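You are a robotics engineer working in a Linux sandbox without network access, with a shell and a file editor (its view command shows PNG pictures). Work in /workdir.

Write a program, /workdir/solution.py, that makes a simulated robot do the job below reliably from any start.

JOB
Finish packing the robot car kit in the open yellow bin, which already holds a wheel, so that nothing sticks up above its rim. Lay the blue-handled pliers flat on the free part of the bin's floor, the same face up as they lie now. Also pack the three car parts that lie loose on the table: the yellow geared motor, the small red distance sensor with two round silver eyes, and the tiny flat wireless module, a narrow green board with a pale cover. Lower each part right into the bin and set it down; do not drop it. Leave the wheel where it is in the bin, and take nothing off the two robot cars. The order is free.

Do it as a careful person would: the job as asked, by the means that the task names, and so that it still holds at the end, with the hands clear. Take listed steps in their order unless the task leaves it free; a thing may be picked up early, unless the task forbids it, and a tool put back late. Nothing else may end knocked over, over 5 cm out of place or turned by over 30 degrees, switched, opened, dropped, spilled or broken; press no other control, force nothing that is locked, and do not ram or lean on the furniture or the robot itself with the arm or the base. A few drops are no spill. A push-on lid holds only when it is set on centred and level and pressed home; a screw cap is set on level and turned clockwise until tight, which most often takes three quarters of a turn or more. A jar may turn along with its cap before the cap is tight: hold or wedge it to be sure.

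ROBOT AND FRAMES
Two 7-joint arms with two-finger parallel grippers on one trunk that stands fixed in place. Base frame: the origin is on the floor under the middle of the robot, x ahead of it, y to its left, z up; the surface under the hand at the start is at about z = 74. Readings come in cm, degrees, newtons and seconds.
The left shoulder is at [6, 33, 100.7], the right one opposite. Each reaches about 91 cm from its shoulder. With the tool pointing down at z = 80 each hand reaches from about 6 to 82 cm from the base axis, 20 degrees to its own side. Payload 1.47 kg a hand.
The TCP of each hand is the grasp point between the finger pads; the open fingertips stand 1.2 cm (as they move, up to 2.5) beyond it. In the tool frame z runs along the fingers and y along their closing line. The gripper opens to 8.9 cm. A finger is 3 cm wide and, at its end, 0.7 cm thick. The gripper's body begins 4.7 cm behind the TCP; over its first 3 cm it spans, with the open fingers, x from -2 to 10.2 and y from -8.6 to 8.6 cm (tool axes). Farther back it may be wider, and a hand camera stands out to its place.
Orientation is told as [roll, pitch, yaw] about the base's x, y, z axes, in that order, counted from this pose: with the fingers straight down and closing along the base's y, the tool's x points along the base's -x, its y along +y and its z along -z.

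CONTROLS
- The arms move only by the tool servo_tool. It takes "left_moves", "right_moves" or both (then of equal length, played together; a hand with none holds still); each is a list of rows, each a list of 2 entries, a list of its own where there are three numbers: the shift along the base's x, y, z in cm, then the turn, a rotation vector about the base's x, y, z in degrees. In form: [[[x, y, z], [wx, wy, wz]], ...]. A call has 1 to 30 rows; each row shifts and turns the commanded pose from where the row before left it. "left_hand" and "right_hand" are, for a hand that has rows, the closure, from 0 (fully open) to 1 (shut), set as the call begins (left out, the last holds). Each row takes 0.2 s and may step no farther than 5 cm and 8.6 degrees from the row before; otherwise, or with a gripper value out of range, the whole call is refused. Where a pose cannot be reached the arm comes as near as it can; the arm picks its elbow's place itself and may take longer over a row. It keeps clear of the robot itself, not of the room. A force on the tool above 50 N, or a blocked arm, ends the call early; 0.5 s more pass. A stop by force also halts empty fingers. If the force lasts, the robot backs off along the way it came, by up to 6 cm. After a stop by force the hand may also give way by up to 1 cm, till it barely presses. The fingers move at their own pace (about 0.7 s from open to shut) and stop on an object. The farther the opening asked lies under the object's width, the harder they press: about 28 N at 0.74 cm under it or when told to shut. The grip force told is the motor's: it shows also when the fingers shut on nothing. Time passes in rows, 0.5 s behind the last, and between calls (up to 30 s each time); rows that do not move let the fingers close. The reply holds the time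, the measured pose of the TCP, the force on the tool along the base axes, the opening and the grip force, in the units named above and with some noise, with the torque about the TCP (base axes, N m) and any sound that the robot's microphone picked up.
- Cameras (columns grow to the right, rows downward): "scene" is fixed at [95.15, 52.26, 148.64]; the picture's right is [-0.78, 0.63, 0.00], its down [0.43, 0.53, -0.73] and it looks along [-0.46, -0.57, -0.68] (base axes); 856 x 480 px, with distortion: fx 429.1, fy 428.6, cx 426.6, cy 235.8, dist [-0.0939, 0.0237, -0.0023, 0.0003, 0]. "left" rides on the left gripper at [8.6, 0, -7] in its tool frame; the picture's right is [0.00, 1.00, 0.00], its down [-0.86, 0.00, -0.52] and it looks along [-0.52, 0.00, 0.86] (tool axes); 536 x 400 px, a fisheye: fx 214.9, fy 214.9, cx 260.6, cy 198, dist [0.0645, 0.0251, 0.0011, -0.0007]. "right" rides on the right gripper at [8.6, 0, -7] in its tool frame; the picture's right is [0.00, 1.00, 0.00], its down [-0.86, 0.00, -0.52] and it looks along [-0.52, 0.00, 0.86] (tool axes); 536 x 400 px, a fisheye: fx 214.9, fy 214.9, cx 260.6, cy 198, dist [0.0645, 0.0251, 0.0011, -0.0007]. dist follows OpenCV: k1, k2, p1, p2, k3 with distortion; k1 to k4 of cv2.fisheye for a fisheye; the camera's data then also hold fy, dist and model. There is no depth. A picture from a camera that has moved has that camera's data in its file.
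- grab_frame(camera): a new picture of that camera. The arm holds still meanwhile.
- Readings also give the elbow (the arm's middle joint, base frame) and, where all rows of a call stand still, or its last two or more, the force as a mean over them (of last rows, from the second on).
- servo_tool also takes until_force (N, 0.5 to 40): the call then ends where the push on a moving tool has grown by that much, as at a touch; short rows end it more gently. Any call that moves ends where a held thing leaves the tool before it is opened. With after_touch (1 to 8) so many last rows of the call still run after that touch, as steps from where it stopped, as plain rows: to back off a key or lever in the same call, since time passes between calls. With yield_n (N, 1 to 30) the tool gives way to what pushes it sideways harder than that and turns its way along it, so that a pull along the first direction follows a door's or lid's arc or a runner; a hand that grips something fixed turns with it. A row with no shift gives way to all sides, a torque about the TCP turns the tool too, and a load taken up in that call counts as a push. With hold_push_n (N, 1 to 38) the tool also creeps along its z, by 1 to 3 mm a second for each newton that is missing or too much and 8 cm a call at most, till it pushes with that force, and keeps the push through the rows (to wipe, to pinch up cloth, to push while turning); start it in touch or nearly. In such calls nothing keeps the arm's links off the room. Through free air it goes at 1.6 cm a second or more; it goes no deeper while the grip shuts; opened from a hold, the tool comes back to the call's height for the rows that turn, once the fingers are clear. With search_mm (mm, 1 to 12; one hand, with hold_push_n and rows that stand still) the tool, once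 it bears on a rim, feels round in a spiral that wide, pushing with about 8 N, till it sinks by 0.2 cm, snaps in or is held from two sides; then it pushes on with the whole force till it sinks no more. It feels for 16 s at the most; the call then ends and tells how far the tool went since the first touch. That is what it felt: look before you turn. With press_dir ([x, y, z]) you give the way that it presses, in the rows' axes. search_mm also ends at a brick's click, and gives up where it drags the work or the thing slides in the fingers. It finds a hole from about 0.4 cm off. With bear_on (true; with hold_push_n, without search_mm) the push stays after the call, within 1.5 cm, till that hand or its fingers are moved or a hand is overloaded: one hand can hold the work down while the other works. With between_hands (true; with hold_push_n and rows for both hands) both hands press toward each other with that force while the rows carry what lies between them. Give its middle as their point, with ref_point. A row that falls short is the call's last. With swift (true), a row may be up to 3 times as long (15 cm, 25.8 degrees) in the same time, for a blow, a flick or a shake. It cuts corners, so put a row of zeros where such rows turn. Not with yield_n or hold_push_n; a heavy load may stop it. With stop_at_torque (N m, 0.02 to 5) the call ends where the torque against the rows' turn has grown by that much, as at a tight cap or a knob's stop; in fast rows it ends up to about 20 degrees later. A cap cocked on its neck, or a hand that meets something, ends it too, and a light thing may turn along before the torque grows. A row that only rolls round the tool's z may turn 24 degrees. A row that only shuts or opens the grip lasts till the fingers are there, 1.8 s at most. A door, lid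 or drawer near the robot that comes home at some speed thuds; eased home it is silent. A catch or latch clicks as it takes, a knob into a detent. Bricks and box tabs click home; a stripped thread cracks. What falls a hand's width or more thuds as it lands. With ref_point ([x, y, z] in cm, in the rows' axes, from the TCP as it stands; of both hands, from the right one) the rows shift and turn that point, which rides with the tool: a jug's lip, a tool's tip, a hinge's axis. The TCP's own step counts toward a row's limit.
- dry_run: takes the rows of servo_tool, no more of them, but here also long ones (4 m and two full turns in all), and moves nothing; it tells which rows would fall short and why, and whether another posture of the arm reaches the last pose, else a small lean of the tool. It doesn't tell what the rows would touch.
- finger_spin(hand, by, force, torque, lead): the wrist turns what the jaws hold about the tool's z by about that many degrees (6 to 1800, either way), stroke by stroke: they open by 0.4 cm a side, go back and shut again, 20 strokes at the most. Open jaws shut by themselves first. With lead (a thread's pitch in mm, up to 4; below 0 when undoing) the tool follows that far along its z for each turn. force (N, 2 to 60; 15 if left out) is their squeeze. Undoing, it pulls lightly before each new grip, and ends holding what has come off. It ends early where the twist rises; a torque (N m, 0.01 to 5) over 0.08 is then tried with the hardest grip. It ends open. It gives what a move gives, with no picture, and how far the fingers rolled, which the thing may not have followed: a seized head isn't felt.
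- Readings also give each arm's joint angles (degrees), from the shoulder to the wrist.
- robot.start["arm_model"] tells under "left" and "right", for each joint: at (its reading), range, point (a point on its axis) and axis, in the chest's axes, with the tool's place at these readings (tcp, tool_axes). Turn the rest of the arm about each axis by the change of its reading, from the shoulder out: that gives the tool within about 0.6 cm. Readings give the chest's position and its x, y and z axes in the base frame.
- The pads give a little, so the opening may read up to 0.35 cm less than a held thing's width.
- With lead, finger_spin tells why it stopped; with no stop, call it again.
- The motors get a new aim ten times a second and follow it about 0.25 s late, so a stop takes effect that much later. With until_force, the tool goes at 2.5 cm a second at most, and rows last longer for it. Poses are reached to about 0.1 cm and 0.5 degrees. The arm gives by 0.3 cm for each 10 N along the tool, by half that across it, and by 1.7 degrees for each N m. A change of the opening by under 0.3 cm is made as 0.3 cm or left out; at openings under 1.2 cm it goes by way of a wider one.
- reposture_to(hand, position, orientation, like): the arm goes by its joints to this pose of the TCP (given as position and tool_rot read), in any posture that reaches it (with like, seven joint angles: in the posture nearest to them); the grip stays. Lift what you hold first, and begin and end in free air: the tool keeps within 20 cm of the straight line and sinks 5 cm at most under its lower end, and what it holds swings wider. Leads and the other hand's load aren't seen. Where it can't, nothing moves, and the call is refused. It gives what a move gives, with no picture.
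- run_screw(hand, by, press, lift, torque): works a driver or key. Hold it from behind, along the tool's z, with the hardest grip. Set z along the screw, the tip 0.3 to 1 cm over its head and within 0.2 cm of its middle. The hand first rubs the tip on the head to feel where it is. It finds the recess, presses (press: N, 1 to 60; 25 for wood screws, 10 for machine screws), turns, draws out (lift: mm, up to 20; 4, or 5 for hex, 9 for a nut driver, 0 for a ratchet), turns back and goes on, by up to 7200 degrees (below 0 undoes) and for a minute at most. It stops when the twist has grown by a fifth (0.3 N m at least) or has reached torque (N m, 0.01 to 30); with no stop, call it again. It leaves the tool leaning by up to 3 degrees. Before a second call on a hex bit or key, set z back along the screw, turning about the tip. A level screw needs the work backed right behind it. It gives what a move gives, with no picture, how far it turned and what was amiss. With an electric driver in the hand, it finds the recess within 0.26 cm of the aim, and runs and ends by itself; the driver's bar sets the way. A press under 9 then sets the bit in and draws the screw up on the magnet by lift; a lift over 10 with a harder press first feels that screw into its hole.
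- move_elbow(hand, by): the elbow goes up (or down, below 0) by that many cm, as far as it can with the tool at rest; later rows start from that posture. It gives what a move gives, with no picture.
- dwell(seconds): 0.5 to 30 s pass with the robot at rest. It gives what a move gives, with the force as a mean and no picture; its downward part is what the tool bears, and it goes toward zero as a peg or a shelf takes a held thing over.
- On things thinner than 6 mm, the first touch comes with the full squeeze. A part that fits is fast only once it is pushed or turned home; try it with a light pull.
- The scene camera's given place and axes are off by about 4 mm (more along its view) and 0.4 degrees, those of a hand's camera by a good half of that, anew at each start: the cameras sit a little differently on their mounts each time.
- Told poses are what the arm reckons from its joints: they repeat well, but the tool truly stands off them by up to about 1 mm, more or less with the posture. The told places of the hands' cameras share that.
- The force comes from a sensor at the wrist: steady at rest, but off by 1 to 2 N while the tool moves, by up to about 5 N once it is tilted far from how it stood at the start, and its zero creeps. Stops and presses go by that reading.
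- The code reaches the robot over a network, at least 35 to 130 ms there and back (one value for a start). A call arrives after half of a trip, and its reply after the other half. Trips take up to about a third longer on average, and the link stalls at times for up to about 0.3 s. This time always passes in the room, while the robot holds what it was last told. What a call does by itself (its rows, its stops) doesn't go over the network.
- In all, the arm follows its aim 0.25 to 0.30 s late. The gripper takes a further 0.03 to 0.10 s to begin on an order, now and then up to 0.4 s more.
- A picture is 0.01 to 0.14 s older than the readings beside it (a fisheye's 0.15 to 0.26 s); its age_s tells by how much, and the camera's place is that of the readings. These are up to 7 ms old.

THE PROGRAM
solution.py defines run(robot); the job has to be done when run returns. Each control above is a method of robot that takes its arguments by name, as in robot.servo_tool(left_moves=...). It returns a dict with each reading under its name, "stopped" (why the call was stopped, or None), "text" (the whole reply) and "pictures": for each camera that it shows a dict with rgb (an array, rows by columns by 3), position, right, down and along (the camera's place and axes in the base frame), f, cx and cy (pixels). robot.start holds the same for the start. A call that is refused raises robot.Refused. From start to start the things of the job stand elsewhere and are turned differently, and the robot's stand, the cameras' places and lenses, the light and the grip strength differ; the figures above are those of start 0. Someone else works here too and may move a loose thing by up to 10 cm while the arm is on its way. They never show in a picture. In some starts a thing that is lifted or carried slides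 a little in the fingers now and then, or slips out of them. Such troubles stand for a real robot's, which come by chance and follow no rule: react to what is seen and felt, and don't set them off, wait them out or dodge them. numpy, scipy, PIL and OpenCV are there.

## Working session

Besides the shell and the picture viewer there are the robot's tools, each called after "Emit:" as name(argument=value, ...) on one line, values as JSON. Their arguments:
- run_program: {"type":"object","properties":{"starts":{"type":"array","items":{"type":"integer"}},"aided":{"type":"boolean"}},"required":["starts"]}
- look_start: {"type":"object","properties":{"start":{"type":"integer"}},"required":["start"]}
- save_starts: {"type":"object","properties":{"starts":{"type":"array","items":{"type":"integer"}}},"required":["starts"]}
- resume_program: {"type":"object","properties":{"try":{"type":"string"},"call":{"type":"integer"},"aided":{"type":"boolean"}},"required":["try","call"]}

Start 0 reads:
t: 0.0
left_position: [34.46, 18.56, 117.47]
left_tool_rot: [0.0, 0.1, 0.0]
left_force: [0.0, 0.0, 0.0]
left_ft_torque: [0.0, 0.0, 0.0]
left_grip_width: 8.88
left_grip_force: 0.1
left_joint angles: [63.0, -30.0, -23.3, 107.3, -11.5, 100.5, -139.6]
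left_elbow: [3.1, 43.3, 128.49]
right_position: [37.29, -11.97, 117.77]
right_tool_rot: [0.0, 0.0, 0.0]
right_force: [0.0, 0.0, 0.0]
right_ft_torque: [0.0, 0.0, 0.0]
right_grip_width: 8.88
right_grip_force: 0.1
right_joint angles: [56.7, -16.7, -17.8, 98.2, -5.1, 97.7, -141.0]
right_elbow: [5.29, -36.91, 130.2]
chest position: [-0.01, 0.0, 100.7]
chest axes: [[1.0, -0.0002, 0.0], [0.0002, 1.0, 0.0], [0.0, 0.0, 1.0]]
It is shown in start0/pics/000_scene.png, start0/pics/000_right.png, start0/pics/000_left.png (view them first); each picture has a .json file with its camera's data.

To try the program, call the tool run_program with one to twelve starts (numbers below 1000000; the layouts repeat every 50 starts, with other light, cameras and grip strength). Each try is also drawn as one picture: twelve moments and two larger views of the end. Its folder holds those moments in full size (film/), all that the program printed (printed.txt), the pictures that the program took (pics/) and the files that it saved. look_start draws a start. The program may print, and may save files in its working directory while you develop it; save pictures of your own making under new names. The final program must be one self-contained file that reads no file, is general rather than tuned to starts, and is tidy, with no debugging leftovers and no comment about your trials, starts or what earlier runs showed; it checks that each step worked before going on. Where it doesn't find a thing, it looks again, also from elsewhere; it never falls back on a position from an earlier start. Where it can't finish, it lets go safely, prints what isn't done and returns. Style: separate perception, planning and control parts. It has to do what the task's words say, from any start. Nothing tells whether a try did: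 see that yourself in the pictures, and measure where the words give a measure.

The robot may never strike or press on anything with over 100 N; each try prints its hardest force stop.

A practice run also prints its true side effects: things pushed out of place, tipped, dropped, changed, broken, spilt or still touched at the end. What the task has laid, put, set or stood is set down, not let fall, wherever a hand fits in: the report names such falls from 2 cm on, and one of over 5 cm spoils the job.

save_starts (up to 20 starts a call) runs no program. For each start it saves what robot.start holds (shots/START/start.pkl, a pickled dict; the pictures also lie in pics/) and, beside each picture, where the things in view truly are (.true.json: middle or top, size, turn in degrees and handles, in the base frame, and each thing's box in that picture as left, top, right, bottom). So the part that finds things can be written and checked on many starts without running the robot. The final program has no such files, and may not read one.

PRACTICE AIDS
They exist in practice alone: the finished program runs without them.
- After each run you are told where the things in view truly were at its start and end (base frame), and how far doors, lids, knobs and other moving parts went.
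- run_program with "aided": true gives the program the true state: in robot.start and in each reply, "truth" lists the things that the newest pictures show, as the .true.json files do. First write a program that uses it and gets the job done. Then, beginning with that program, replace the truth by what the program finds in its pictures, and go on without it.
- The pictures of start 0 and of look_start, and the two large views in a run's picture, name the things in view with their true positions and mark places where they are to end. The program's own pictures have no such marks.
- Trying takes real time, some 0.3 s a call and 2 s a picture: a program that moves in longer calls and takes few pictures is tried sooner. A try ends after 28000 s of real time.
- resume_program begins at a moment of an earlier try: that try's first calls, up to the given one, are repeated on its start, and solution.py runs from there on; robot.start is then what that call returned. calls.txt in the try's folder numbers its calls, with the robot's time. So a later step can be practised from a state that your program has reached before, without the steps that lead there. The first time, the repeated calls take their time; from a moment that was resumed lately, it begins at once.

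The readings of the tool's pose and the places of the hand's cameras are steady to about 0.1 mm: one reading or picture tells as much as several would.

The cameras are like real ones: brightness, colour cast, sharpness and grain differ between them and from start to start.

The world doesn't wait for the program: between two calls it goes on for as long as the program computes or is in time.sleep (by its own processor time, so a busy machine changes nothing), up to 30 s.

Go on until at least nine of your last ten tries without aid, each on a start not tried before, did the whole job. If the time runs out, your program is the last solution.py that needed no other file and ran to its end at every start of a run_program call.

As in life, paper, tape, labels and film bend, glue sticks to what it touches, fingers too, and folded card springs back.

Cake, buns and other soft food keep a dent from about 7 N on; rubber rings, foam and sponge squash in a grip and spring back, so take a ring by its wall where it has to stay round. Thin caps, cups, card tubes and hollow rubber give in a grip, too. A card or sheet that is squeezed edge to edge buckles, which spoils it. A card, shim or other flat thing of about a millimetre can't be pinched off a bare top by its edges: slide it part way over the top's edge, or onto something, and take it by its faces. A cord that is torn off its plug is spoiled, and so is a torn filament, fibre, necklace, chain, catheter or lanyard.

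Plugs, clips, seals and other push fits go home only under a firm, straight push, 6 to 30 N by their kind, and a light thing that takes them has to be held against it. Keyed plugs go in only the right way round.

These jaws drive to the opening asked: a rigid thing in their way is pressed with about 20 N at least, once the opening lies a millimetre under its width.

```bash
cd /workdir; ls -laR . | head -50; for f in start0/pics/*.json; do echo $f; cat $f; echo; done; nproc; free -g; python3 -c "import cv2, scipy, numpy; print(cv2.__version__, scipy.__version__, numpy.__version__)"; pip list 2>/dev/null
```

```text
.:
total 16
drwxr-xr-x  4 agent agent 4096 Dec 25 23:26 .
drwxr-xr-x 22 root  root  4096 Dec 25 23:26 ..
drwxr-xr-x  2 agent agent 4096 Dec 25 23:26 pics
drwxr-xr-x  3 agent agent 4096 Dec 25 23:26 start0

./pics:
total 8
drwxr-xr-x 2 agent agent 4096 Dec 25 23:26 .
drwxr-xr-x 4 agent agent 4096 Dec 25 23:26 ..

./start0:
total 12
drwxr-xr-x 3 agent agent 4096 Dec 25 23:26 .
drwxr-xr-x 4 agent agent 4096 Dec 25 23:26 ..
drwxr-xr-x 2 agent agent 4096 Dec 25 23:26 pics

./start0/pics:
total 1316
drwxr-xr-x 2 agent agent   4096 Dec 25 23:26 .
drwxr-xr-x 3 agent agent   4096 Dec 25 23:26 ..
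-rw-r--r-- 1 agent agent    269 Jan  1  1970 000_left.json
-rw-r--r-- 1 agent agent 282412 Jan  1  1970 000_left.png
-rw-r--r-- 1 agent agent    271 Jan  1  1970 000_right.json
-rw-r--r-- 1 agent agent 345611 Jan  1  1970 000_right.png
-rw-r--r-- 1 agent agent    275 Jan  1  1970 000_scene.json
-rw-r--r-- 1 agent agent 693553 Jan  1  1970 000_scene.png
start0/pics/000_left.json
{"position": [26.0, 18.63, 124.57], "right": [0.0006, 1.0, -0.0023], "down": [0.8573, 0.0007, 0.5149], "along": [0.5149, -0.0022, -0.8573], "f": 214.9, "cx": 260.6, "cy": 198.0, "fy": 214.9, "dist": [0.0645, 0.0251, 0.0011, -0.0007], "model": "fisheye", "age_s": 0.187}
start0/pics/000_right.json
{"position": [28.85, -11.97, 124.77], "right": [0.0003, 1.0, -0.0017], "down": [0.8561, 0.0006, 0.5168], "along": [0.5168, -0.0017, -0.8561], "f": 214.9, "cx": 260.6, "cy": 198.0, "fy": 214.9, "dist": [0.0645, 0.0251, 0.0011, -0.0007], "model": "fisheye", "age_s": 0.242}
start0/pics/000_scene.json
{"position": [95.15, 52.26, 148.64], "right": [-0.7773, 0.6292, 0.0], "down": [0.4281, 0.5288, -0.7329], "along": [-0.4611, -0.5696, -0.6804], "f": 429.1, "cx": 426.6, "cy": 235.8, "fy": 428.6, "dist": [-0.0939, 0.0237, -0.0023, 0.0003, 0], "model": "radial", "age_s": 0.024}
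2
               total        used        free      shared  buff/cache   available
Mem:               3           0           3           0           0           3
Swap:              0           0           0
4.12.0 1.16.1 2.3.5
```

View /workdir/start0/pics/000_scene.png

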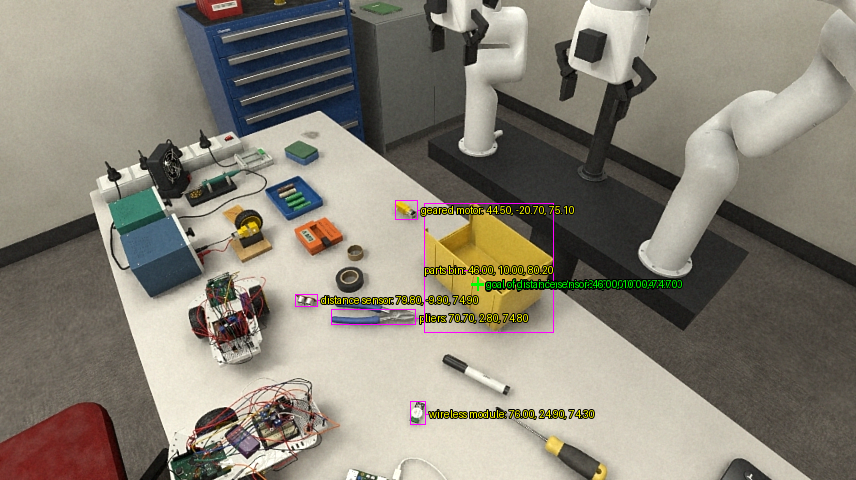

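View /workdir/start0/pics/000_left.png

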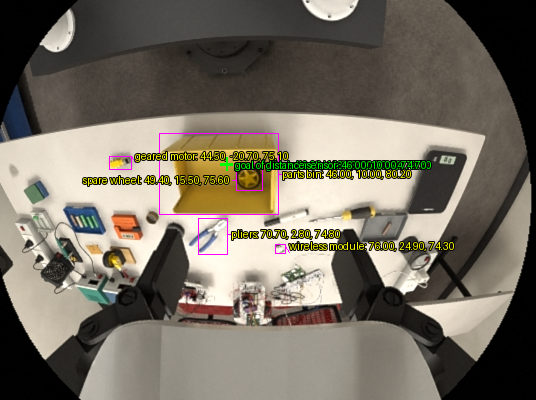

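View /workdir/start0/pics/000_right.png

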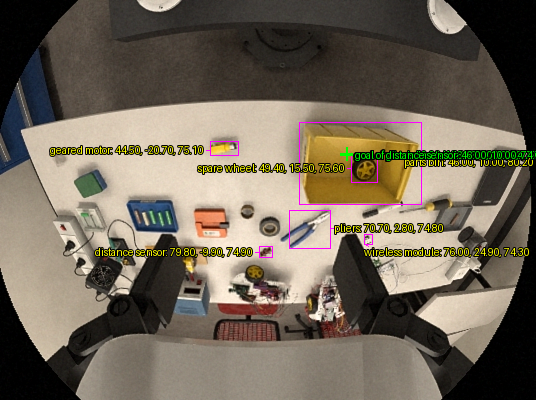

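Emit:
save_starts(starts=[0,1,2,3,4,5,6,7,8,9,10,11,12,13,14,15,16,17,18,19])

```text
shots/0: start.pkl, pics/000_scene.true.json, pics/000_right.true.json, pics/000_left.true.json
shots/1: start.pkl, pics/000_scene.true.json, pics/000_right.true.json, pics/000_left.true.json
shots/2: start.pkl, pics/000_scene.true.json, pics/000_right.true.json, pics/000_left.true.json
shots/3: start.pkl, pics/000_scene.true.json, pics/000_right.true.json, pics/000_left.true.json
shots/4: start.pkl, pics/000_scene.true.json, pics/000_right.true.json, pics/000_left.true.json
shots/5: start.pkl, pics/000_scene.true.json, pics/000_right.true.json, pics/000_left.true.json
shots/6: start.pkl, pics/000_scene.true.json, pics/000_right.true.json, pics/000_left.true.json
shots/7: start.pkl, pics/000_scene.true.json, pics/000_right.true.json, pics/000_left.true.json
shots/8: start.pkl, pics/000_scene.true.json, pics/000_right.true.json, pics/000_left.true.json
shots/9: start.pkl, pics/000_scene.true.json, pics/000_right.true.json, pics/000_left.true.json
shots/10: start.pkl, pics/000_scene.true.json, pics/000_right.true.json, pics/000_left.true.json
shots/11: start.pkl, pics/000_scene.true.json, pics/000_right.true.json, pics/000_left.true.json
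shots/12: start.pkl, pics/000_scene.true.json, pics/000_right.true.json, pics/000_left.true.json
shots/13: start.pkl, pics/000_scene.true.json, pics/000_right.true.json, pics/000_left.true.json
shots/14: start.pkl, pics/000_scene.true.json, pics/000_right.true.json, pics/000_left.true.json
shots/15: start.pkl, pics/000_scene.true.json, pics/000_right.true.json, pics/000_left.true.json
shots/16: start.pkl, pics/000_scene.true.json, pics/000_right.true.json, pics/000_left.true.json
shots/17: start.pkl, pics/000_scene.true.json, pics/000_right.true.json, pics/000_left.true.json
shots/18: start.pkl, pics/000_scene.true.json, pics/000_right.true.json, pics/000_left.true.json
shots/19: start.pkl, pics/000_scene.true.json, pics/000_right.true.json, pics/000_left.true.json
```

```bash
cd /workdir; ls -la shots/0 shots/0/pics; for f in shots/0/pics/*.true.json; do echo $f; cat $f; echo; done; python3 -c "
import pickle
d=pickle.load(open('shots/0/start.pkl','rb'))
for k,v in d.items():
    if k=='pictures':
        for c,p in v.items(): print(c,{a:(b if a!='rgb' else b.shape) for a,b in p.items()})
    else: print(k,repr(v))
"
```

```text
shots/0:
total 2480
drwxr-xr-x  3 agent agent    4096 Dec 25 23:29 .
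drwxr-xr-x 22 agent agent    4096 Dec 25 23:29 ..
drwxr-xr-x  2 agent agent    4096 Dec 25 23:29 pics
-rw-r--r--  1 agent agent 2523953 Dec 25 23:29 start.pkl

shots/0/pics:
total 1356
drwxr-xr-x 2 agent agent   4096 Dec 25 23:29 .
drwxr-xr-x 3 agent agent   4096 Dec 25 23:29 ..
-rw-r--r-- 1 agent agent    269 Jan  1  1970 000_left.json
-rw-r--r-- 1 agent agent 281605 Jan  1  1970 000_left.png
-rw-r--r-- 1 agent agent   1125 Jan  1  1970 000_left.true.json
-rw-r--r-- 1 agent agent    271 Jan  1  1970 000_right.json
-rw-r--r-- 1 agent agent 354702 Jan  1  1970 000_right.png
-rw-r--r-- 1 agent agent   1154 Jan  1  1970 000_right.true.json
-rw-r--r-- 1 agent agent    275 Jan  1  1970 000_scene.json
-rw-r--r-- 1 agent agent 716258 Jan  1  1970 000_scene.png
-rw-r--r-- 1 agent agent   1125 Jan  1  1970 000_scene.true.json
shots/0/pics/000_left.true.json
{"time_s": 0.0, "things": [{"name": "pliers", "centre": [70.7, 2.8, 74.8], "size": [17.3, 4.0, 1.6], "yaw": 136.0, "tilt": 1, "foot_top_z": [73.8, 75.7], "handles": [[73.1, -0.5, 74.7]], "box": [198, 218, 227, 254]}, {"name": "parts bin", "top": [46.0, 10.0, 74.4], "size": [13.6, 22.1], "yaw": 0.0}, {"name": "wireless module", "centre": [76.0, 24.9, 74.3], "size": [4.1, 2.5, 0.5], "yaw": 48.0, "tilt": 0, "foot_top_z": [74.0, 74.5], "box": [275, 244, 285, 253]}, {"name": "parts bin", "centre": [46.0, 10.0, 80.2], "size": [15.0, 23.5, 12.5], "yaw": 0.0, "tilt": 0, "foot_top_z": [74.0, 86.5], "handles": [[46.0, -1.5, 80.5]], "box": [159, 133, 278, 214]}, {"name": "geared motor", "centre": [44.5, -20.7, 75.1], "size": [1.8, 6.4, 2.2], "yaw": -172.0, "tilt": 0, "foot_top_z": [74.0, 76.2], "box": [109, 156, 131, 169]}, {"name": "distance sensor", "centre": [79.8, -9.9, 74.9], "size": [4.5, 1.7, 2.1], "yaw": 125.0, "tilt": 17, "foot_top_z":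 [73.5, 76.2]}, {"name": "spare wheel", "centre": [49.4, 15.5, 75.6], "size": [6.6, 6.6, 2.5], "yaw": -90.0, "tilt": 0, "foot_top_z": [74.4, 76.9], "box": [236, 163, 262, 190]}]}
shots/0/pics/000_right.true.json
{"time_s": 0.0, "things": [{"name": "pliers", "centre": [70.7, 2.8, 74.8], "size": [17.3, 4.0, 1.6], "yaw": 136.0, "tilt": 1, "foot_top_z": [73.8, 75.7], "handles": [[73.1, -0.5, 74.7]], "box": [289, 210, 330, 248]}, {"name": "parts bin", "top": [46.0, 10.0, 74.4], "size": [13.6, 22.1], "yaw": 0.0}, {"name": "wireless module", "centre": [76.0, 24.9, 74.3], "size": [4.1, 2.5, 0.5], "yaw": 48.0, "tilt": 0, "foot_top_z": [74.0, 74.5], "box": [364, 234, 372, 244]}, {"name": "parts bin", "centre": [46.0, 10.0, 80.2], "size": [15.0, 23.5, 12.5], "yaw": 0.0, "tilt": 0, "foot_top_z": [74.0, 86.5], "handles": [[46.0, -1.5, 80.5]], "box": [299, 122, 421, 204]}, {"name": "geared motor", "centre": [44.5, -20.7, 75.1], "size": [1.8, 6.4, 2.2], "yaw": -172.0, "tilt": 0, "foot_top_z": [74.0, 76.2], "box": [210, 141, 238, 155]}, {"name": "distance sensor", "centre": [79.8, -9.9, 74.9], "size": [4.5, 1.7, 2.1], "yaw": 125.0, "tilt": 17, "foot_top_z": [73.5, 76.2], "box": [259, 246, 272, 257]}, {"name": "spare wheel", "centre": [49.4, 15.5, 75.6], "size": [6.6, 6.6, 2.5], "yaw": -90.0, "tilt": 0, "foot_top_z": [74.4, 76.9], "box": [351, 155, 377, 182]}]}
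shots/0/pics/000_scene.true.json
{"time_s": 0.0, "things": [{"name": "pliers", "centre": [70.7, 2.8, 74.8], "size": [17.3, 4.0, 1.6], "yaw": 136.0, "tilt": 1, "foot_top_z": [73.8, 75.7], "handles": [[73.1, -0.5, 74.7]], "box": [331, 309, 415, 324]}, {"name": "parts bin", "top": [46.0, 10.0, 74.4], "size": [13.6, 22.1], "yaw": 0.0}, {"name": "wireless module", "centre": [76.0, 24.9, 74.3], "size": [4.1, 2.5, 0.5], "yaw": 48.0, "tilt": 0, "foot_top_z": [74.0, 74.5], "box": [410, 401, 425, 424]}, {"name": "parts bin", "centre": [46.0, 10.0, 80.2], "size": [15.0, 23.5, 12.5], "yaw": 0.0, "tilt": 0, "foot_top_z": [74.0, 86.5], "handles": [[46.0, -1.5, 80.5]], "box": [424, 203, 553, 332]}, {"name": "geared motor", "centre": [44.5, -20.7, 75.1], "size": [1.8, 6.4, 2.2], "yaw": -172.0, "tilt": 0, "foot_top_z": [74.0, 76.2], "box": [395, 200, 417, 219]}, {"name": "distance sensor", "centre": [79.8, -9.9, 74.9], "size": [4.5, 1.7, 2.1], "yaw": 125.0, "tilt": 17, "foot_top_z": [73.5, 76.2], "box": [295, 294, 317, 306]}, {"name": "spare wheel", "centre": [49.4, 15.5, 75.6], "size": [6.6, 6.6, 2.5], "yaw": -90.0, "tilt": 0, "foot_top_z": [74.4, 76.9]}]}
stopped None
text 't: 0.0\nleft_position: [34.46, 18.56, 117.47]\nleft_tool_rot: [0.0, 0.1, 0.0]\nleft_force: [0.0, 0.0, 0.0]\nleft_ft_torque: [0.0, 0.0, 0.0]\nleft_grip_width: 8.88\nleft_grip_force: 0.1\nleft_joint angles: [63.0, -30.0, -23.3, 107.3, -11.5, 100.5, -139.6]\nleft_elbow: [3.1, 43.3, 128.49]\nright_position: [37.29, -11.97, 117.77]\nright_tool_rot: [0.0, 0.0, 0.0]\nright_force: [0.0, 0.0, 0.0]\nright_ft_torque: [0.0, 0.0, 0.0]\nright_grip_width: 8.88\nright_grip_force: 0.1\nright_joint angles: [56.7, -16.7, -17.8, 98.2, -5.1, 97.7, -141.0]\nright_elbow: [5.29, -36.91, 130.2]\nchest position: [-0.01, 0.0, 100.7]\nchest axes: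 [[1.0, -0.0002, 0.0], [0.0002, 1.0, 0.0], [0.0, 0.0, 1.0]]'
t 0.0
left_position [34.46, 18.56, 117.47]
left_tool_rot [0.0, 0.1, 0.0]
left_force [0.0, 0.0, 0.0]
left_ft_torque [0.0, 0.0, 0.0]
left_grip_width 8.88
left_grip_force 0.1
left_joint angles [63.0, -30.0, -23.3, 107.3, -11.5, 100.5, -139.6]
left_elbow [3.1, 43.3, 128.49]
right_position [37.29, -11.97, 117.77]
right_tool_rot [0.0, 0.0, 0.0]
right_force [0.0, 0.0, 0.0]
right_ft_torque [0.0, 0.0, 0.0]
right_grip_width 8.88
right_grip_force 0.1
right_joint angles [56.7, -16.7, -17.8, 98.2, -5.1, 97.7, -141.0]
right_elbow [5.29, -36.91, 130.2]
chest position [-0.01, 0.0, 100.7]
chest axes [[1.0, -0.0002, 0.0], [0.0002, 1.0, 0.0], [0.0, 0.0, 1.0]]
scene {'position': array([ 95.15,  52.26, 148.64]), 'right': array([-0.7773,  0.6292,  0.    ]), 'down': array([ 0.4281,  0.5288, -0.7329]), 'along': array([-0.4611, -0.5696, -0.6804]), 'f': 429.1, 'cx': 426.6, 'cy': 235.8, 'fy': 428.6, 'dist': array([-0.0939,  0.0237, -0.0023,  0.0003,  0.    ]), 'model': 'radial', 'age_s': 0.024, 'rgb': (480, 856, 3)}
right {'position': array([ 28.85, -11.97, 124.77]), 'right': array([ 3.0e-04,  1.0e+00, -1.7e-03]), 'down': array([8.561e-01, 6.000e-04, 5.168e-01]), 'along': array([ 0.5168, -0.0017, -0.8561]), 'f': 214.9, 'cx': 260.6, 'cy': 198.0, 'fy': 214.9, 'dist': array([ 0.0645,  0.0251,  0.0011, -0.0007]), 'model': 'fisheye', 'age_s': 0.242, 'rgb': (400, 536, 3)}
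left {'position': array([ 26.  ,  18.63, 124.57]), 'right': array([ 6.0e-04,  1.0e+00, -2.3e-03]), 'down': array([8.573e-01, 7.000e-04, 5.149e-01]), 'along': array([ 0.5149, -0.0022, -0.8573]), 'f': 214.9, 'cx': 260.6, 'cy': 198.0, 'fy': 214.9, 'dist': array([ 0.0645,  0.0251,  0.0011, -0.0007]), 'model': 'fisheye', 'age_s': 0.187, 'rgb': (400, 536, 3)}
arm_model {'left': {'at': [63.04, -30.0, -23.34, 107.31, -11.52, 100.48, -139.59], 'range': [[-175.0, 175.0], [-116.0, 118.0], [-175.0, 175.0], [-3.0, 181.0], [-175.0, 175.0], [-95.0, 178.0], [-175.0, 175.0]], 'point': [[6.0, 33.0, 0.0], [6.0, 33.0, 0.0], [-0.64, 46.06, 25.37], [3.11, 43.28, 27.78], [28.72, 23.51, 41.44], [28.72, 23.51, 41.44], [34.48, 18.58, 31.73]], 'axis': [[0.0, 0.0, -1.0], [0.8913, 0.4533, 0.0], [0.2267, -0.4457, -0.866], [0.6629, 0.7221, -0.1981], [-0.7487, 0.6378, -0.1807], [0.6487, 0.761, -0.0017], [0.002, 0.0006, 1.0]], 'slides': [False, False, False, False, False, False, False], 'tcp': [34.45, 18.57, 16.75], 'tool_axes': [[-1.0, 0.0006, 0.002], [0.0006, 1.0, -0.0006], [-0.002, -0.0006, -1.0]]}, 'right': {'at': [56.71, -16.69, -17.76, 98.18, -5.08, 97.71, -141.02], 'range': [[-175.0, 175.0], [-116.0, 118.0], [-175.0, 175.0], [-3.0, 181.0], [-175.0, 175.0], [-95.0, 178.0], [-175.0, 175.0]], 'point': [[6.0, -33.0, 0.0], [6.0, -33.0, 0.0], [1.38, -40.03, 28.07], [5.35, -36.91, 29.5], [31.36, -16.75, 41.75], [31.36, -16.75, 41.75], [37.27, -11.97, 32.06]], 'axis': [[0.0, 0.0, 1.0], [-0.8359, 0.5489, 0.0], [-0.1576, -0.24, 0.9579], [-0.6356, 0.767, 0.0876], [0.7705, 0.6232, 0.1344], [-0.6288, 0.7775, -0.0001], [0.0003, 0.0001, -1.0]], 'slides': [False, False, False, False, False, False, False], 'tcp': [37.28, -11.97, 17.08], 'tool_axes': [[-1.0, 0.0002, -0.0003], [0.0002, 1.0, 0.0001], [0.0003, 0.0001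, -1.0]]}}
```

```bash
cd /workdir; cat > truth.py <<'E'
import json,glob,pickle,numpy as np
def truth(s):
    out={}
    for c in ['scene','left','right']:
        for t in json.load(open(f'shots/{s}/pics/000_{c}.true.json'))['things']:
            n=t['name']+('_floor' if 'top' in t else '')
            o=out.setdefault(n,dict(t)); o.setdefault('boxes',{})
            if 'box' in t: o['boxes'][c]=t['box']
    return out
def start(s): return pickle.load(open(f'shots/{s}/start.pkl','rb'))
if __name__=='__main__':
    import os
    S=sorted(int(x) for x in os.listdir('shots'))
    for n in ['parts bin','spare wheel','pliers','geared motor','distance sensor','wireless module']:
        print(n)
        for s in S:
            t=truth(s).get(n)
            print('  ',s,None if t is None else (t['centre'],t['size'],t['yaw'],t['tilt'],t['foot_top_z'],t.get('handles'),list(t['boxes'])))
    for s in S:
        d=start(s); print(s,d['left_position'],d['left_tool_rot'],d['right_position'],d['right_tool_rot'],d['pictures']['scene']['position'],d['pictures']['scene']['f'],d['pictures']['left']['f'],d['chest position'], set(truth(s))-set(truth(0)))
E
python3 truth.py
```

```text
parts bin
   0 ([46.0, 10.0, 80.2], [15.0, 23.5, 12.5], 0.0, 0, [74.0, 86.5], [[46.0, -1.5, 80.5]], ['scene', 'left', 'right'])
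   1 ([31.0, 15.0, 80.2], [15.0, 23.5, 12.5], 0.0, 0, [74.0, 86.5], [[31.0, 3.6, 80.5]], ['scene', 'left', 'right'])
   2 ([51.0, 10.0, 80.2], [15.0, 23.5, 12.5], 0.0, 0, [74.0, 86.5], [[51.0, -1.4, 80.5]], ['scene', 'left', 'right'])
   3 ([46.0, 5.0, 80.2], [15.0, 23.5, 12.5], 0.0, 0, [74.0, 86.5], [[46.0, -6.5, 80.5]], ['scene', 'left', 'right'])
   4 ([41.0, 5.0, 80.2], [15.0, 23.5, 12.5], 0.0, 0, [74.0, 86.5], [[41.0, -6.5, 80.5]], ['scene', 'left', 'right'])
   5 ([46.0, 10.0, 80.2], [15.0, 23.5, 12.5], 0.0, 0, [74.0, 86.5], [[46.0, -1.5, 80.5]], ['scene', 'left', 'right'])
   6 ([41.0, 15.0, 80.2], [15.0, 23.5, 12.5], 0.0, 0, [74.0, 86.5], [[41.0, 3.5, 80.5]], ['scene', 'left', 'right'])
   7 ([31.0, 15.0, 80.2], [15.0, 23.5, 12.5], 0.0, 0, [74.0, 86.5], [[31.0, 3.5, 80.5]], ['scene', 'left', 'right'])
   8 ([41.0, 10.0, 80.2], [15.0, 23.5, 12.5], 0.0, 0, [74.0, 86.5], [[41.0, -1.4, 80.5]], ['scene', 'left', 'right'])
   9 ([46.0, 10.0, 80.2], [15.0, 23.5, 12.5], 0.0, 0, [74.0, 86.5], [[46.0, -1.5, 80.5]], ['scene', 'left', 'right'])
   10 ([41.0, 10.0, 80.2], [15.0, 23.5, 12.5], 0.0, 0, [74.0, 86.5], [[41.0, -1.4, 80.5]], ['scene', 'left', 'right'])
   11 ([46.0, 15.0, 80.2], [15.0, 23.5, 12.5], 0.0, 0, [74.0, 86.5], [[46.0, 3.6, 80.5]], ['scene', 'left', 'right'])
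   12 ([41.0, 15.0, 80.2], [15.0, 23.5, 12.5], 0.0, 0, [74.0, 86.5], [[41.0, 3.5, 80.5]], ['scene', 'left', 'right'])
   13 ([46.0, 10.0, 80.2], [15.0, 23.5, 12.5], 0.0, 0, [74.0, 86.5], [[46.0, -1.4, 80.5]], ['scene', 'left', 'right'])
   14 ([46.0, 10.0, 80.2], [15.0, 23.5, 12.5], 0.0, 0, [74.0, 86.5], [[46.0, -1.5, 80.5]], ['scene', 'left', 'right'])
   15 ([31.0, 15.0, 80.2], [15.0, 23.5, 12.5], 0.0, 0, [74.0, 86.5], [[31.0, 3.6, 80.5]], ['scene', 'left', 'right'])
   16 ([41.0, 5.0, 80.2], [15.0, 23.5, 12.5], 0.0, 0, [74.0, 86.5], [[41.0, -6.5, 80.5]], ['scene', 'left', 'right'])
   17 ([46.0, 15.0, 80.2], [15.0, 23.5, 12.5], 0.0, 0, [74.0, 86.5], [[46.0, 3.6, 80.5]], ['scene', 'left', 'right'])
   18 ([46.0, 15.0, 80.2], [15.0, 23.5, 12.5], 0.0, 0, [74.0, 86.5], [[46.0, 3.6, 80.5]], ['scene', 'left', 'right'])
   19 ([41.0, 5.0, 80.2], [15.0, 23.5, 12.5], 0.0, 0, [74.0, 86.5], [[41.0, -6.5, 80.5]], ['scene', 'left', 'right'])
spare wheel
   0 ([49.4, 15.5, 75.6], [6.6, 6.6, 2.5], -90.0, 0, [74.4, 76.9], None, ['left', 'right'])
   1 ([34.4, 20.5, 75.6], [6.6, 6.6, 2.5], -90.0, 0, [74.4, 76.9], None, ['left', 'right'])
   2 ([54.4, 15.5, 75.6], [6.6, 6.6, 2.5], -90.0, 0, [74.4, 76.9], None, ['left', 'right'])
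   3 ([49.4, 10.5, 75.6], [6.6, 6.6, 2.5], -90.0, 0, [74.4, 76.9], None, ['scene', 'left', 'right'])
   4 ([44.4, 10.5, 75.6], [6.6, 6.6, 2.5], -90.0, 0, [74.4, 76.9], None, ['left', 'right'])
   5 ([49.4, 15.5, 75.6], [6.6, 6.6, 2.5], -90.0, 0, [74.4, 76.9], None, ['left', 'right'])
   6 ([44.4, 20.5, 75.6], [6.6, 6.6, 2.5], -90.0, 0, [74.4, 76.9], None, ['left', 'right'])
   7 ([34.4, 20.5, 75.6], [6.6, 6.6, 2.5], -90.0, 0, [74.4, 76.9], None, ['scene', 'left', 'right'])
   8 ([44.4, 15.5, 75.6], [6.6, 6.6, 2.5], -90.0, 0, [74.4, 76.9], None, ['left', 'right'])
   9 ([49.4, 15.5, 75.6], [6.6, 6.6, 2.5], -90.0, 0, [74.4, 76.9], None, ['scene', 'left', 'right'])
   10 ([44.4, 15.5, 75.6], [6.6, 6.6, 2.5], -90.0, 0, [74.4, 76.9], None, ['scene', 'left', 'right'])
   11 ([49.4, 20.5, 75.6], [6.6, 6.6, 2.5], -90.0, 0, [74.4, 76.9], None, ['left', 'right'])
   12 ([44.4, 20.5, 75.6], [6.6, 6.6, 2.5], -90.0, 0, [74.4, 76.9], None, ['scene', 'left', 'right'])
   13 ([49.4, 15.5, 75.6], [6.6, 6.6, 2.5], -90.0, 0, [74.4, 76.9], None, ['left', 'right'])
   14 ([49.4, 15.5, 75.6], [6.6, 6.6, 2.5], -90.0, 0, [74.4, 76.9], None, ['scene', 'left', 'right'])
   15 ([34.4, 20.5, 75.6], [6.6, 6.6, 2.5], -90.0, 0, [74.4, 76.9], None, ['left', 'right'])
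   16 ([44.4, 10.5, 75.6], [6.6, 6.6, 2.5], -90.0, 0, [74.4, 76.9], None, ['left', 'right'])
   17 ([49.4, 20.5, 75.6], [6.6, 6.6, 2.5], -90.0, 0, [74.4, 76.9], None, ['scene', 'left', 'right'])
   18 ([49.4, 20.5, 75.6], [6.6, 6.6, 2.5], -90.0, 0, [74.4, 76.9], None, ['left', 'right'])
   19 ([44.4, 10.5, 75.6], [6.6, 6.6, 2.5], -90.0, 0, [74.4, 76.9], None, ['scene', 'left', 'right'])
pliers
   0 ([70.7, 2.8, 74.8], [17.3, 4.0, 1.6], 136.0, 1, [73.8, 75.7], [[73.1, -0.5, 74.7]], ['scene', 'left', 'right'])
   1 ([55.8, 16.2, 74.8], [17.3, 4.0, 1.6], 180.0, 1, [73.8, 75.7], [[59.8, 15.4, 74.7]], ['scene', 'left', 'right'])
   2 ([80.9, 5.7, 74.8], [17.3, 4.0, 1.6], -23.0, 1, [73.8, 75.7], [[77.5, 7.9, 74.7]], ['scene', 'left', 'right'])
   3 ([66.7, 7.2, 74.8], [17.3, 4.0, 1.6], -179.0, 1, [73.8, 75.7], [[70.8, 6.5, 74.7]], ['scene', 'left'])
   4 ([54.6, -6.4, 74.8], [17.3, 4.0, 1.6], 82.0, 1, [73.8, 75.7], [[53.3, -10.3, 74.7]], ['scene', 'left', 'right'])
   5 ([63.9, 10.1, 74.8], [17.3, 4.0, 1.6], -14.0, 1, [73.8, 75.7], [[60.2, 11.9, 74.7]], ['scene', 'left', 'right'])
   6 ([61.9, 12.7, 74.8], [17.3, 4.0, 1.6], 163.0, 1, [73.8, 75.7], [[65.6, 10.8, 74.7]], ['scene', 'left', 'right'])
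   7 ([54.6, 12.1, 74.8], [17.3, 4.0, 1.6], -1.0, 1, [73.8, 75.7], [[50.6, 12.9, 74.7]], ['scene', 'left', 'right'])
   8 ([53.6, 3.9, 74.8], [17.3, 4.0, 1.6], 77.0, 1, [73.8, 75.7], [[51.9, 0.1, 74.7]], ['scene', 'right'])
   9 ([70.7, 4.1, 74.8], [17.3, 4.0, 1.6], 36.0, 1, [73.8, 75.7], [[67.0, 2.4, 74.7]], ['scene', 'left', 'right'])
   10 ([63.6, 8.6, 74.8], [17.3, 4.0, 1.6], -1.0, 1, [73.8, 75.7], [[59.6, 9.5, 74.7]], ['scene', 'left', 'right'])
   11 ([57.6, 4.5, 74.8], [17.3, 4.0, 1.6], -90.0, 1, [73.8, 75.7], [[58.4, 8.5, 74.7]], ['scene', 'left', 'right'])
   12 ([60.4, 4.9, 74.8], [17.3, 4.0, 1.6], -174.0, 1, [73.8, 75.7], [[64.5, 4.6, 74.7]], ['scene', 'left', 'right'])
   13 ([59.5, 9.4, 74.8], [17.3, 4.0, 1.6], -91.0, 1, [73.8, 75.7], [[60.4, 13.4, 74.7]], ['scene'])
   14 ([60.4, 6.3, 74.8], [17.3, 4.0, 1.6], 102.0, 1, [73.8, 75.7], [[60.5, 2.2, 74.7]], ['scene', 'left', 'right'])
   15 ([52.2, 9.1, 74.8], [17.3, 4.0, 1.6], -49.0, 1, [73.8, 75.7], [[50.1, 12.7, 74.7]], ['scene', 'left', 'right'])
   16 ([66.1, 10.3, 74.8], [17.3, 4.0, 1.6], -95.0, 1, [73.8, 75.7], [[67.2, 14.2, 74.7]], ['scene', 'left', 'right'])
   17 ([70.7, 17.8, 74.8], [17.3, 4.0, 1.6], -90.0, 1, [73.8, 75.7], [[71.5, 21.8, 74.7]], ['scene', 'left', 'right'])
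   18 ([67.3, 13.3, 74.8], [17.3, 4.0, 1.6], 79.0, 1, [73.8, 75.7], [[65.7, 9.5, 74.7]], ['scene', 'left', 'right'])
   19 ([58.5, 0.3, 74.8], [17.3, 4.0, 1.6], 157.0, 1, [73.8, 75.7], [[61.9, -1.9, 74.7]], ['scene', 'left', 'right'])
geared motor
   0 ([44.5, -20.7, 75.1], [1.8, 6.4, 2.2], -172.0, 0, [74.0, 76.2], None, ['scene', 'left', 'right'])
   1 ([37.5, -11.6, 75.1], [1.8, 6.4, 2.2], 157.0, 0, [74.0, 76.2], None, ['scene', 'left', 'right'])
   2 ([54.1, -30.4, 75.1], [1.8, 6.4, 2.2], -66.0, 0, [74.0, 76.2], None, ['scene', 'left', 'right'])
   3 ([57.7, -22.3, 75.1], [1.8, 6.4, 2.2], -178.0, 0, [74.0, 76.2], None, ['scene', 'left', 'right'])
   4 ([35.6, -16.3, 75.1], [1.8, 6.4, 2.2], -104.0, 0, [74.0, 76.2], None, ['scene', 'left', 'right'])
   5 ([47.2, -36.6, 75.1], [1.8, 6.4, 2.2], -145.0, 0, [74.0, 76.2], None, ['scene', 'left', 'right'])
   6 ([43.3, -24.2, 75.1], [1.8, 6.4, 2.2], 122.0, 0, [74.0, 76.2], None, ['scene', 'left', 'right'])
   7 ([35.1, -17.1, 75.1], [1.8, 6.4, 2.2], -50.0, 0, [74.0, 76.2], None, ['scene', 'left', 'right'])
   8 ([61.8, -1.8, 75.1], [1.8, 6.4, 2.2], 124.0, 0, [74.0, 76.2], None, ['scene', 'left', 'right'])
   9 ([47.5, -33.5, 75.1], [1.8, 6.4, 2.2], 21.0, 0, [74.0, 76.2], None, ['scene', 'left', 'right'])
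   10 ([35.9, -11.8, 75.1], [1.8, 6.4, 2.2], -144.0, 0, [74.0, 76.2], None, ['scene', 'left', 'right'])
   11 ([43.4, -8.5, 75.1], [1.8, 6.4, 2.2], -55.0, 0, [74.0, 76.2], None, ['scene', 'left', 'right'])
   12 ([37.4, -13.1, 75.1], [1.8, 6.4, 2.2], -88.0, 0, [74.0, 76.2], None, ['scene', 'left', 'right'])
   13 ([69.5, 1.2, 75.1], [1.8, 6.4, 2.2], -174.0, 0, [74.0, 76.2], None, ['scene', 'left', 'right'])
   14 ([57.5, -26.0, 75.1], [1.8, 6.4, 2.2], -161.0, 0, [74.0, 76.2], None, ['scene', 'left', 'right'])
   15 ([29.4, -20.4, 75.1], [1.8, 6.4, 2.2], -42.0, 0, [74.0, 76.2], None, ['scene', 'left', 'right'])
   16 ([36.8, -13.2, 75.1], [1.8, 6.4, 2.2], 4.0, 0, [74.0, 76.2], None, ['scene', 'left', 'right'])
   17 ([42.4, -2.2, 75.1], [1.8, 6.4, 2.2], -125.0, 0, [74.0, 76.2], None, ['scene', 'left', 'right'])
   18 ([43.8, -4.6, 75.1], [1.8, 6.4, 2.2], -121.0, 0, [74.0, 76.2], None, ['scene', 'left', 'right'])
   19 ([41.4, -40.2, 75.1], [1.8, 6.4, 2.2], -106.0, 0, [74.0, 76.2], None, ['scene', 'left', 'right'])
distance sensor
   0 ([79.8, -9.9, 74.9], [4.5, 1.7, 2.1], 125.0, 17, [73.5, 76.2], None, ['scene', 'right'])
   1 ([61.4, 0.4, 74.9], [4.5, 1.7, 2.1], 161.0, 17, [73.5, 76.2], None, ['scene', 'left', 'right'])
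   2 ([82.8, -12.6, 74.9], [4.5, 1.7, 2.1], 52.0, 17, [73.5, 76.2], None, ['scene', 'right'])
   3 ([83.2, 9.3, 74.9], [4.5, 1.7, 2.1], 1.0, 17, [73.5, 76.2], None, ['scene', 'left'])
   4 ([74.9, -9.8, 74.9], [4.5, 1.7, 2.1], -147.0, 17, [73.5, 76.2], None, ['scene', 'left', 'right'])
   5 ([79.6, 1.6, 74.9], [4.5, 1.7, 2.1], -83.0, 17, [73.5, 76.2], None, ['scene', 'left', 'right'])
   6 ([75.0, 14.9, 74.9], [4.5, 1.7, 2.1], -47.0, 17, [73.5, 76.2], None, ['scene', 'left', 'right'])
   7 ([61.5, -14.4, 74.9], [4.5, 1.7, 2.1], -67.0, 17, [73.5, 76.2], None, ['scene', 'left', 'right'])
   8 ([72.5, 3.9, 74.9], [4.5, 1.7, 2.1], 110.0, 17, [73.5, 76.2], None, ['scene', 'left', 'right'])
   9 ([79.9, -15.3, 74.9], [4.5, 1.7, 2.1], 96.0, 17, [73.5, 76.2], None, ['scene', 'right'])
   10 ([72.7, -11.4, 74.9], [4.5, 1.7, 2.1], 26.0, 17, [73.5, 76.2], None, ['scene', 'right'])
   11 ([77.1, 6.2, 74.9], [4.5, 1.7, 2.1], -91.0, 17, [73.5, 76.2], None, ['scene', 'left', 'right'])
   12 ([76.8, 13.4, 74.9], [4.5, 1.7, 2.1], -51.0, 17, [73.5, 76.2], None, ['scene', 'left', 'right'])
   13 ([76.1, 20.9, 74.9], [4.5, 1.7, 2.1], 134.0, 17, [73.5, 76.2], None, ['scene', 'left'])
   14 ([78.4, -21.3, 74.9], [4.5, 1.7, 2.1], -119.0, 17, [73.5, 76.2], None, ['scene', 'right'])
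   15 ([62.3, -4.3, 74.9], [4.5, 1.7, 2.1], 109.0, 17, [73.5, 76.2], None, ['scene', 'left', 'right'])
   16 ([78.5, 3.7, 74.9], [4.5, 1.7, 2.1], 88.0, 17, [73.5, 76.2], None, ['scene', 'left', 'right'])
   17 ([77.1, 16.7, 74.9], [4.5, 1.7, 2.1], 76.0, 17, [73.5, 76.2], None, ['scene', 'left'])
   18 ([78.1, 11.3, 74.9], [4.5, 1.7, 2.1], 18.0, 17, [73.5, 76.2], None, ['scene', 'left', 'right'])
   19 ([73.5, -6.4, 74.9], [4.5, 1.7, 2.1], 36.0, 17, [73.5, 76.2], None, ['scene', 'left', 'right'])
wireless module
   0 ([76.0, 24.9, 74.3], [4.1, 2.5, 0.5], 48.0, 0, [74.0, 74.5], None, ['scene', 'left', 'right'])
   1 ([79.6, 14.2, 74.3], [4.1, 2.5, 0.5], 12.0, 0, [74.0, 74.5], None, ['scene', 'left'])
   2 ([91.6, 22.0, 74.3], [4.1, 2.5, 0.5], -131.0, 0, [74.0, 74.5], None, ['scene', 'left'])
   3 ([75.2, 22.2, 74.3], [4.1, 2.5, 0.5], -4.0, 0, [74.0, 74.5], None, ['scene', 'left', 'right'])
   4 ([74.0, 15.6, 74.3], [4.1, 2.5, 0.5], 146.0, 0, [74.0, 74.5], None, ['scene', 'left'])
   5 ([81.8, 17.3, 74.3], [4.1, 2.5, 0.5], 130.0, 0, [74.0, 74.5], None, ['scene', 'left'])
   6 ([83.6, 5.0, 74.3], [4.1, 2.5, 0.5], 94.0, 0, [74.0, 74.5], None, ['scene', 'left', 'right'])
   7 ([75.8, 18.4, 74.3], [4.1, 2.5, 0.5], 10.0, 0, [74.0, 74.5], None, ['scene', 'left'])
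   8 ([70.5, 23.1, 74.3], [4.1, 2.5, 0.5], 168.0, 0, [74.0, 74.5], None, ['scene', 'left', 'right'])
   9 ([75.8, 33.9, 74.3], [4.1, 2.5, 0.5], -152.0, 0, [74.0, 74.5], None, ['scene', 'left', 'right'])
   10 ([71.7, 35.2, 74.3], [4.1, 2.5, 0.5], 126.0, 0, [74.0, 74.5], None, ['scene', 'left', 'right'])
   11 ([75.4, 42.1, 74.3], [4.1, 2.5, 0.5], 22.0, 0, [74.0, 74.5], None, ['scene', 'left', 'right'])
   12 ([84.4, 26.0, 74.3], [4.1, 2.5, 0.5], -148.0, 0, [74.0, 74.5], None, ['scene', 'left'])
   13 ([83.0, 15.4, 74.3], [4.1, 2.5, 0.5], 6.0, 0, [74.0, 74.5], None, ['scene', 'left'])
   14 ([79.3, 6.7, 74.3], [4.1, 2.5, 0.5], -118.0, 0, [74.0, 74.5], None, ['scene', 'left'])
   15 ([81.4, 11.9, 74.3], [4.1, 2.5, 0.5], 153.0, 0, [74.0, 74.5], None, ['scene', 'left', 'right'])
   16 ([74.7, -2.2, 74.3], [4.1, 2.5, 0.5], -111.0, 0, [74.0, 74.5], None, ['scene', 'left', 'right'])
   17 ([82.1, 12.3, 74.3], [4.1, 2.5, 0.5], -88.0, 0, [74.0, 74.5], None, ['scene', 'right'])
   18 ([86.2, 6.6, 74.3], [4.1, 2.5, 0.5], -101.0, 0, [74.0, 74.5], None, ['scene', 'left', 'right'])
   19 ([71.8, 23.2, 74.3], [4.1, 2.5, 0.5], -71.0, 0, [74.0, 74.5], None, ['scene', 'left', 'right'])
0 [34.46, 18.56, 117.47] [0.0, 0.1, 0.0] [37.29, -11.97, 117.77] [0.0, 0.0, 0.0] [ 95.15  52.26 148.64] 429.1 214.9 [-0.01, 0.0, 100.7] set()
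1 [33.03, 21.11, 114.85] [0.1, 0.0, 0.1] [38.15, -9.05, 109.48] [0.1, 0.0, -0.2] [103.85 -79.39 160.29] 605.8 214.9 [0.01, -0.01, 100.7] {'empty tape core', 'tester plunger', 'insulating tape', 'battery tester', 'marker pen', 'rechargeable battery'}
2 [41.91, 19.58, 107.79] [0.0, -0.1, -0.1] [36.94, -12.88, 108.2] [-0.1, 0.0, 0.1] [100.76 -57.08 150.76] 548.4 214.9 [0.01, -0.01, 100.71] {'marker pen'}
3 [33.05, 21.0, 112.51] [0.0, 0.0, 0.0] [35.76, -16.03, 109.78] [0.0, -0.1, 0.0] [ 80.13  58.87 143.52] 474.6 214.9 [0.02, 0.01, 100.68] {'empty tape core'}
4 [36.64, 14.0, 115.01] [0.0, 0.1, 0.0] [36.53, -14.24, 111.62] [0.0, -0.1, 0.0] [103.56   6.4  155.01] 491.5 214.9 [0.0, 0.01, 100.68] {'empty tape core'}
5 [36.36, 14.46, 110.47] [0.0, 0.0, 0.0] [36.09, -15.28, 115.68] [0.0, 0.0, -0.1] [106.92  36.45 149.53] 427.9 214.9 [0.0, -0.01, 100.7] set()
6 [39.79, 23.66, 108.99] [0.0, 0.0, 0.0] [38.0, -9.38, 114.12] [0.0, -0.1, -0.1] [102.45  10.32 160.24] 459.1 214.9 [-0.0, -0.02, 100.7] {'empty tape core', 'marker pen'}
7 [33.6, 20.19, 111.48] [0.0, 0.0, -0.1] [38.42, -7.34, 110.6] [-0.1, 0.0, -0.1] [ 77.98  50.33 157.23] 515.3 214.9 [0.01, 0.0, 100.7] {'empty tape core', 'tester plunger', 'insulating tape', 'battery tester', 'marker pen'}
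8 [38.45, 25.73, 109.47] [-0.1, 0.0, 0.0] [37.9, -9.99, 113.3] [0.0, 0.0, 0.0] [100.62  44.68 140.2 ] 459.7 214.9 [-0.01, -0.01, 100.69] {'empty tape core', 'marker pen', 'cross screwdriver'}
9 [36.49, 14.21, 110.04] [0.0, 0.0, 0.0] [35.77, -15.94, 116.69] [0.0, 0.0, 0.1] [ 82.93 -56.3  161.83] 524.0 214.9 [0.0, 0.01, 100.7] set()
10 [35.28, 16.91, 110.85] [0.0, 0.0, 0.0] [38.05, -9.23, 114.26] [0.0, 0.0, 0.1] [ 69.16  65.95 158.4 ] 455.8 214.9 [0.0, 0.0, 100.7] {'empty tape core', 'marker pen'}
11 [33.01, 21.09, 117.55] [0.0, 0.0, 0.0] [37.77, -10.36, 111.33] [0.0, 0.0, 0.0] [107.86   6.11 160.25] 472.1 214.9 [-0.01, 0.01, 100.71] {'empty tape core'}
12 [38.21, 26.11, 111.41] [0.0, 0.0, 0.0] [38.67, -5.71, 111.45] [0.0, 0.1, 0.0] [ 67.16 -49.34 158.64] 587.4 214.9 [-0.0, -0.02, 100.7] {'tester plunger', 'marker pen', 'empty tape core', 'insulating tape'}
13 [33.76, 19.78, 112.72] [-0.1, 0.0, 0.0] [38.02, -9.43, 109.35] [0.0, 0.0, 0.0] [111.44 -12.88 148.71] 471.7 214.9 [0.0, -0.0, 100.68] {'empty tape core'}
14 [36.72, 13.5, 113.63] [0.2, 0.1, 0.1] [41.98, -19.52, 108.98] [-0.2, -0.2, 0.0] [ 86.47 -52.26 153.62] 449.4 214.9 [-0.0, -0.01, 100.71] {'battery tester', 'tester plunger', 'empty tape core', 'insulating tape'}
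15 [34.97, 17.63, 114.28] [0.0, 0.0, 0.0] [37.8, -10.36, 111.53] [0.0, 0.0, 0.0] [128.1  -30.54 180.75] 605.8 214.9 [0.01, -0.01, 100.71] {'empty tape core', 'tester plunger', 'insulating tape', 'battery tester', 'marker pen'}
16 [36.13, 15.11, 112.84] [0.0, 0.0, 0.0] [37.03, -12.76, 111.74] [0.0, 0.0, 0.0] [ 97.65 -47.26 135.47] 514.6 214.9 [0.01, -0.01, 100.71] {'marker pen', 'empty tape core'}
17 [42.54, 33.82, 108.23] [0.0, -0.1, 0.0] [37.9, -9.91, 116.27] [0.0, 0.1, 0.0] [ 76.12 -56.09 134.79] 605.8 214.9 [-0.01, 0.0, 100.69] {'marker pen', 'cross screwdriver'}
18 [31.47, 23.25, 116.21] [0.0, 0.0, -0.1] [38.68, -5.75, 110.94] [-0.1, 0.1, 0.0] [ 94.62 -49.35 140.24] 509.5 214.9 [-0.0, -0.01, 100.71] {'empty tape core'}
19 [37.31, 11.67, 118.0] [0.0, 0.0, -0.1] [36.53, -14.17, 108.98] [0.0, 0.0, 0.0] [ 64.53 -69.11 161.94] 463.8 214.9 [-0.01, 0.01, 100.7] {'tester plunger', 'empty tape core', 'insulating tape'}
```

```bash
cd /workdir; python3 -c "
import cv2,numpy as np
for k in range(2):
  ims=[cv2.imread(f'shots/{s}/pics/000_scene.png') for s in range(k*6,k*6+6)]
  cv2.imwrite(f'/tmp/m{k}.png',np.vstack([np.hstack(ims[i:i+2]) for i in (0,2,4)]))
"
```

```text
(no output)
```

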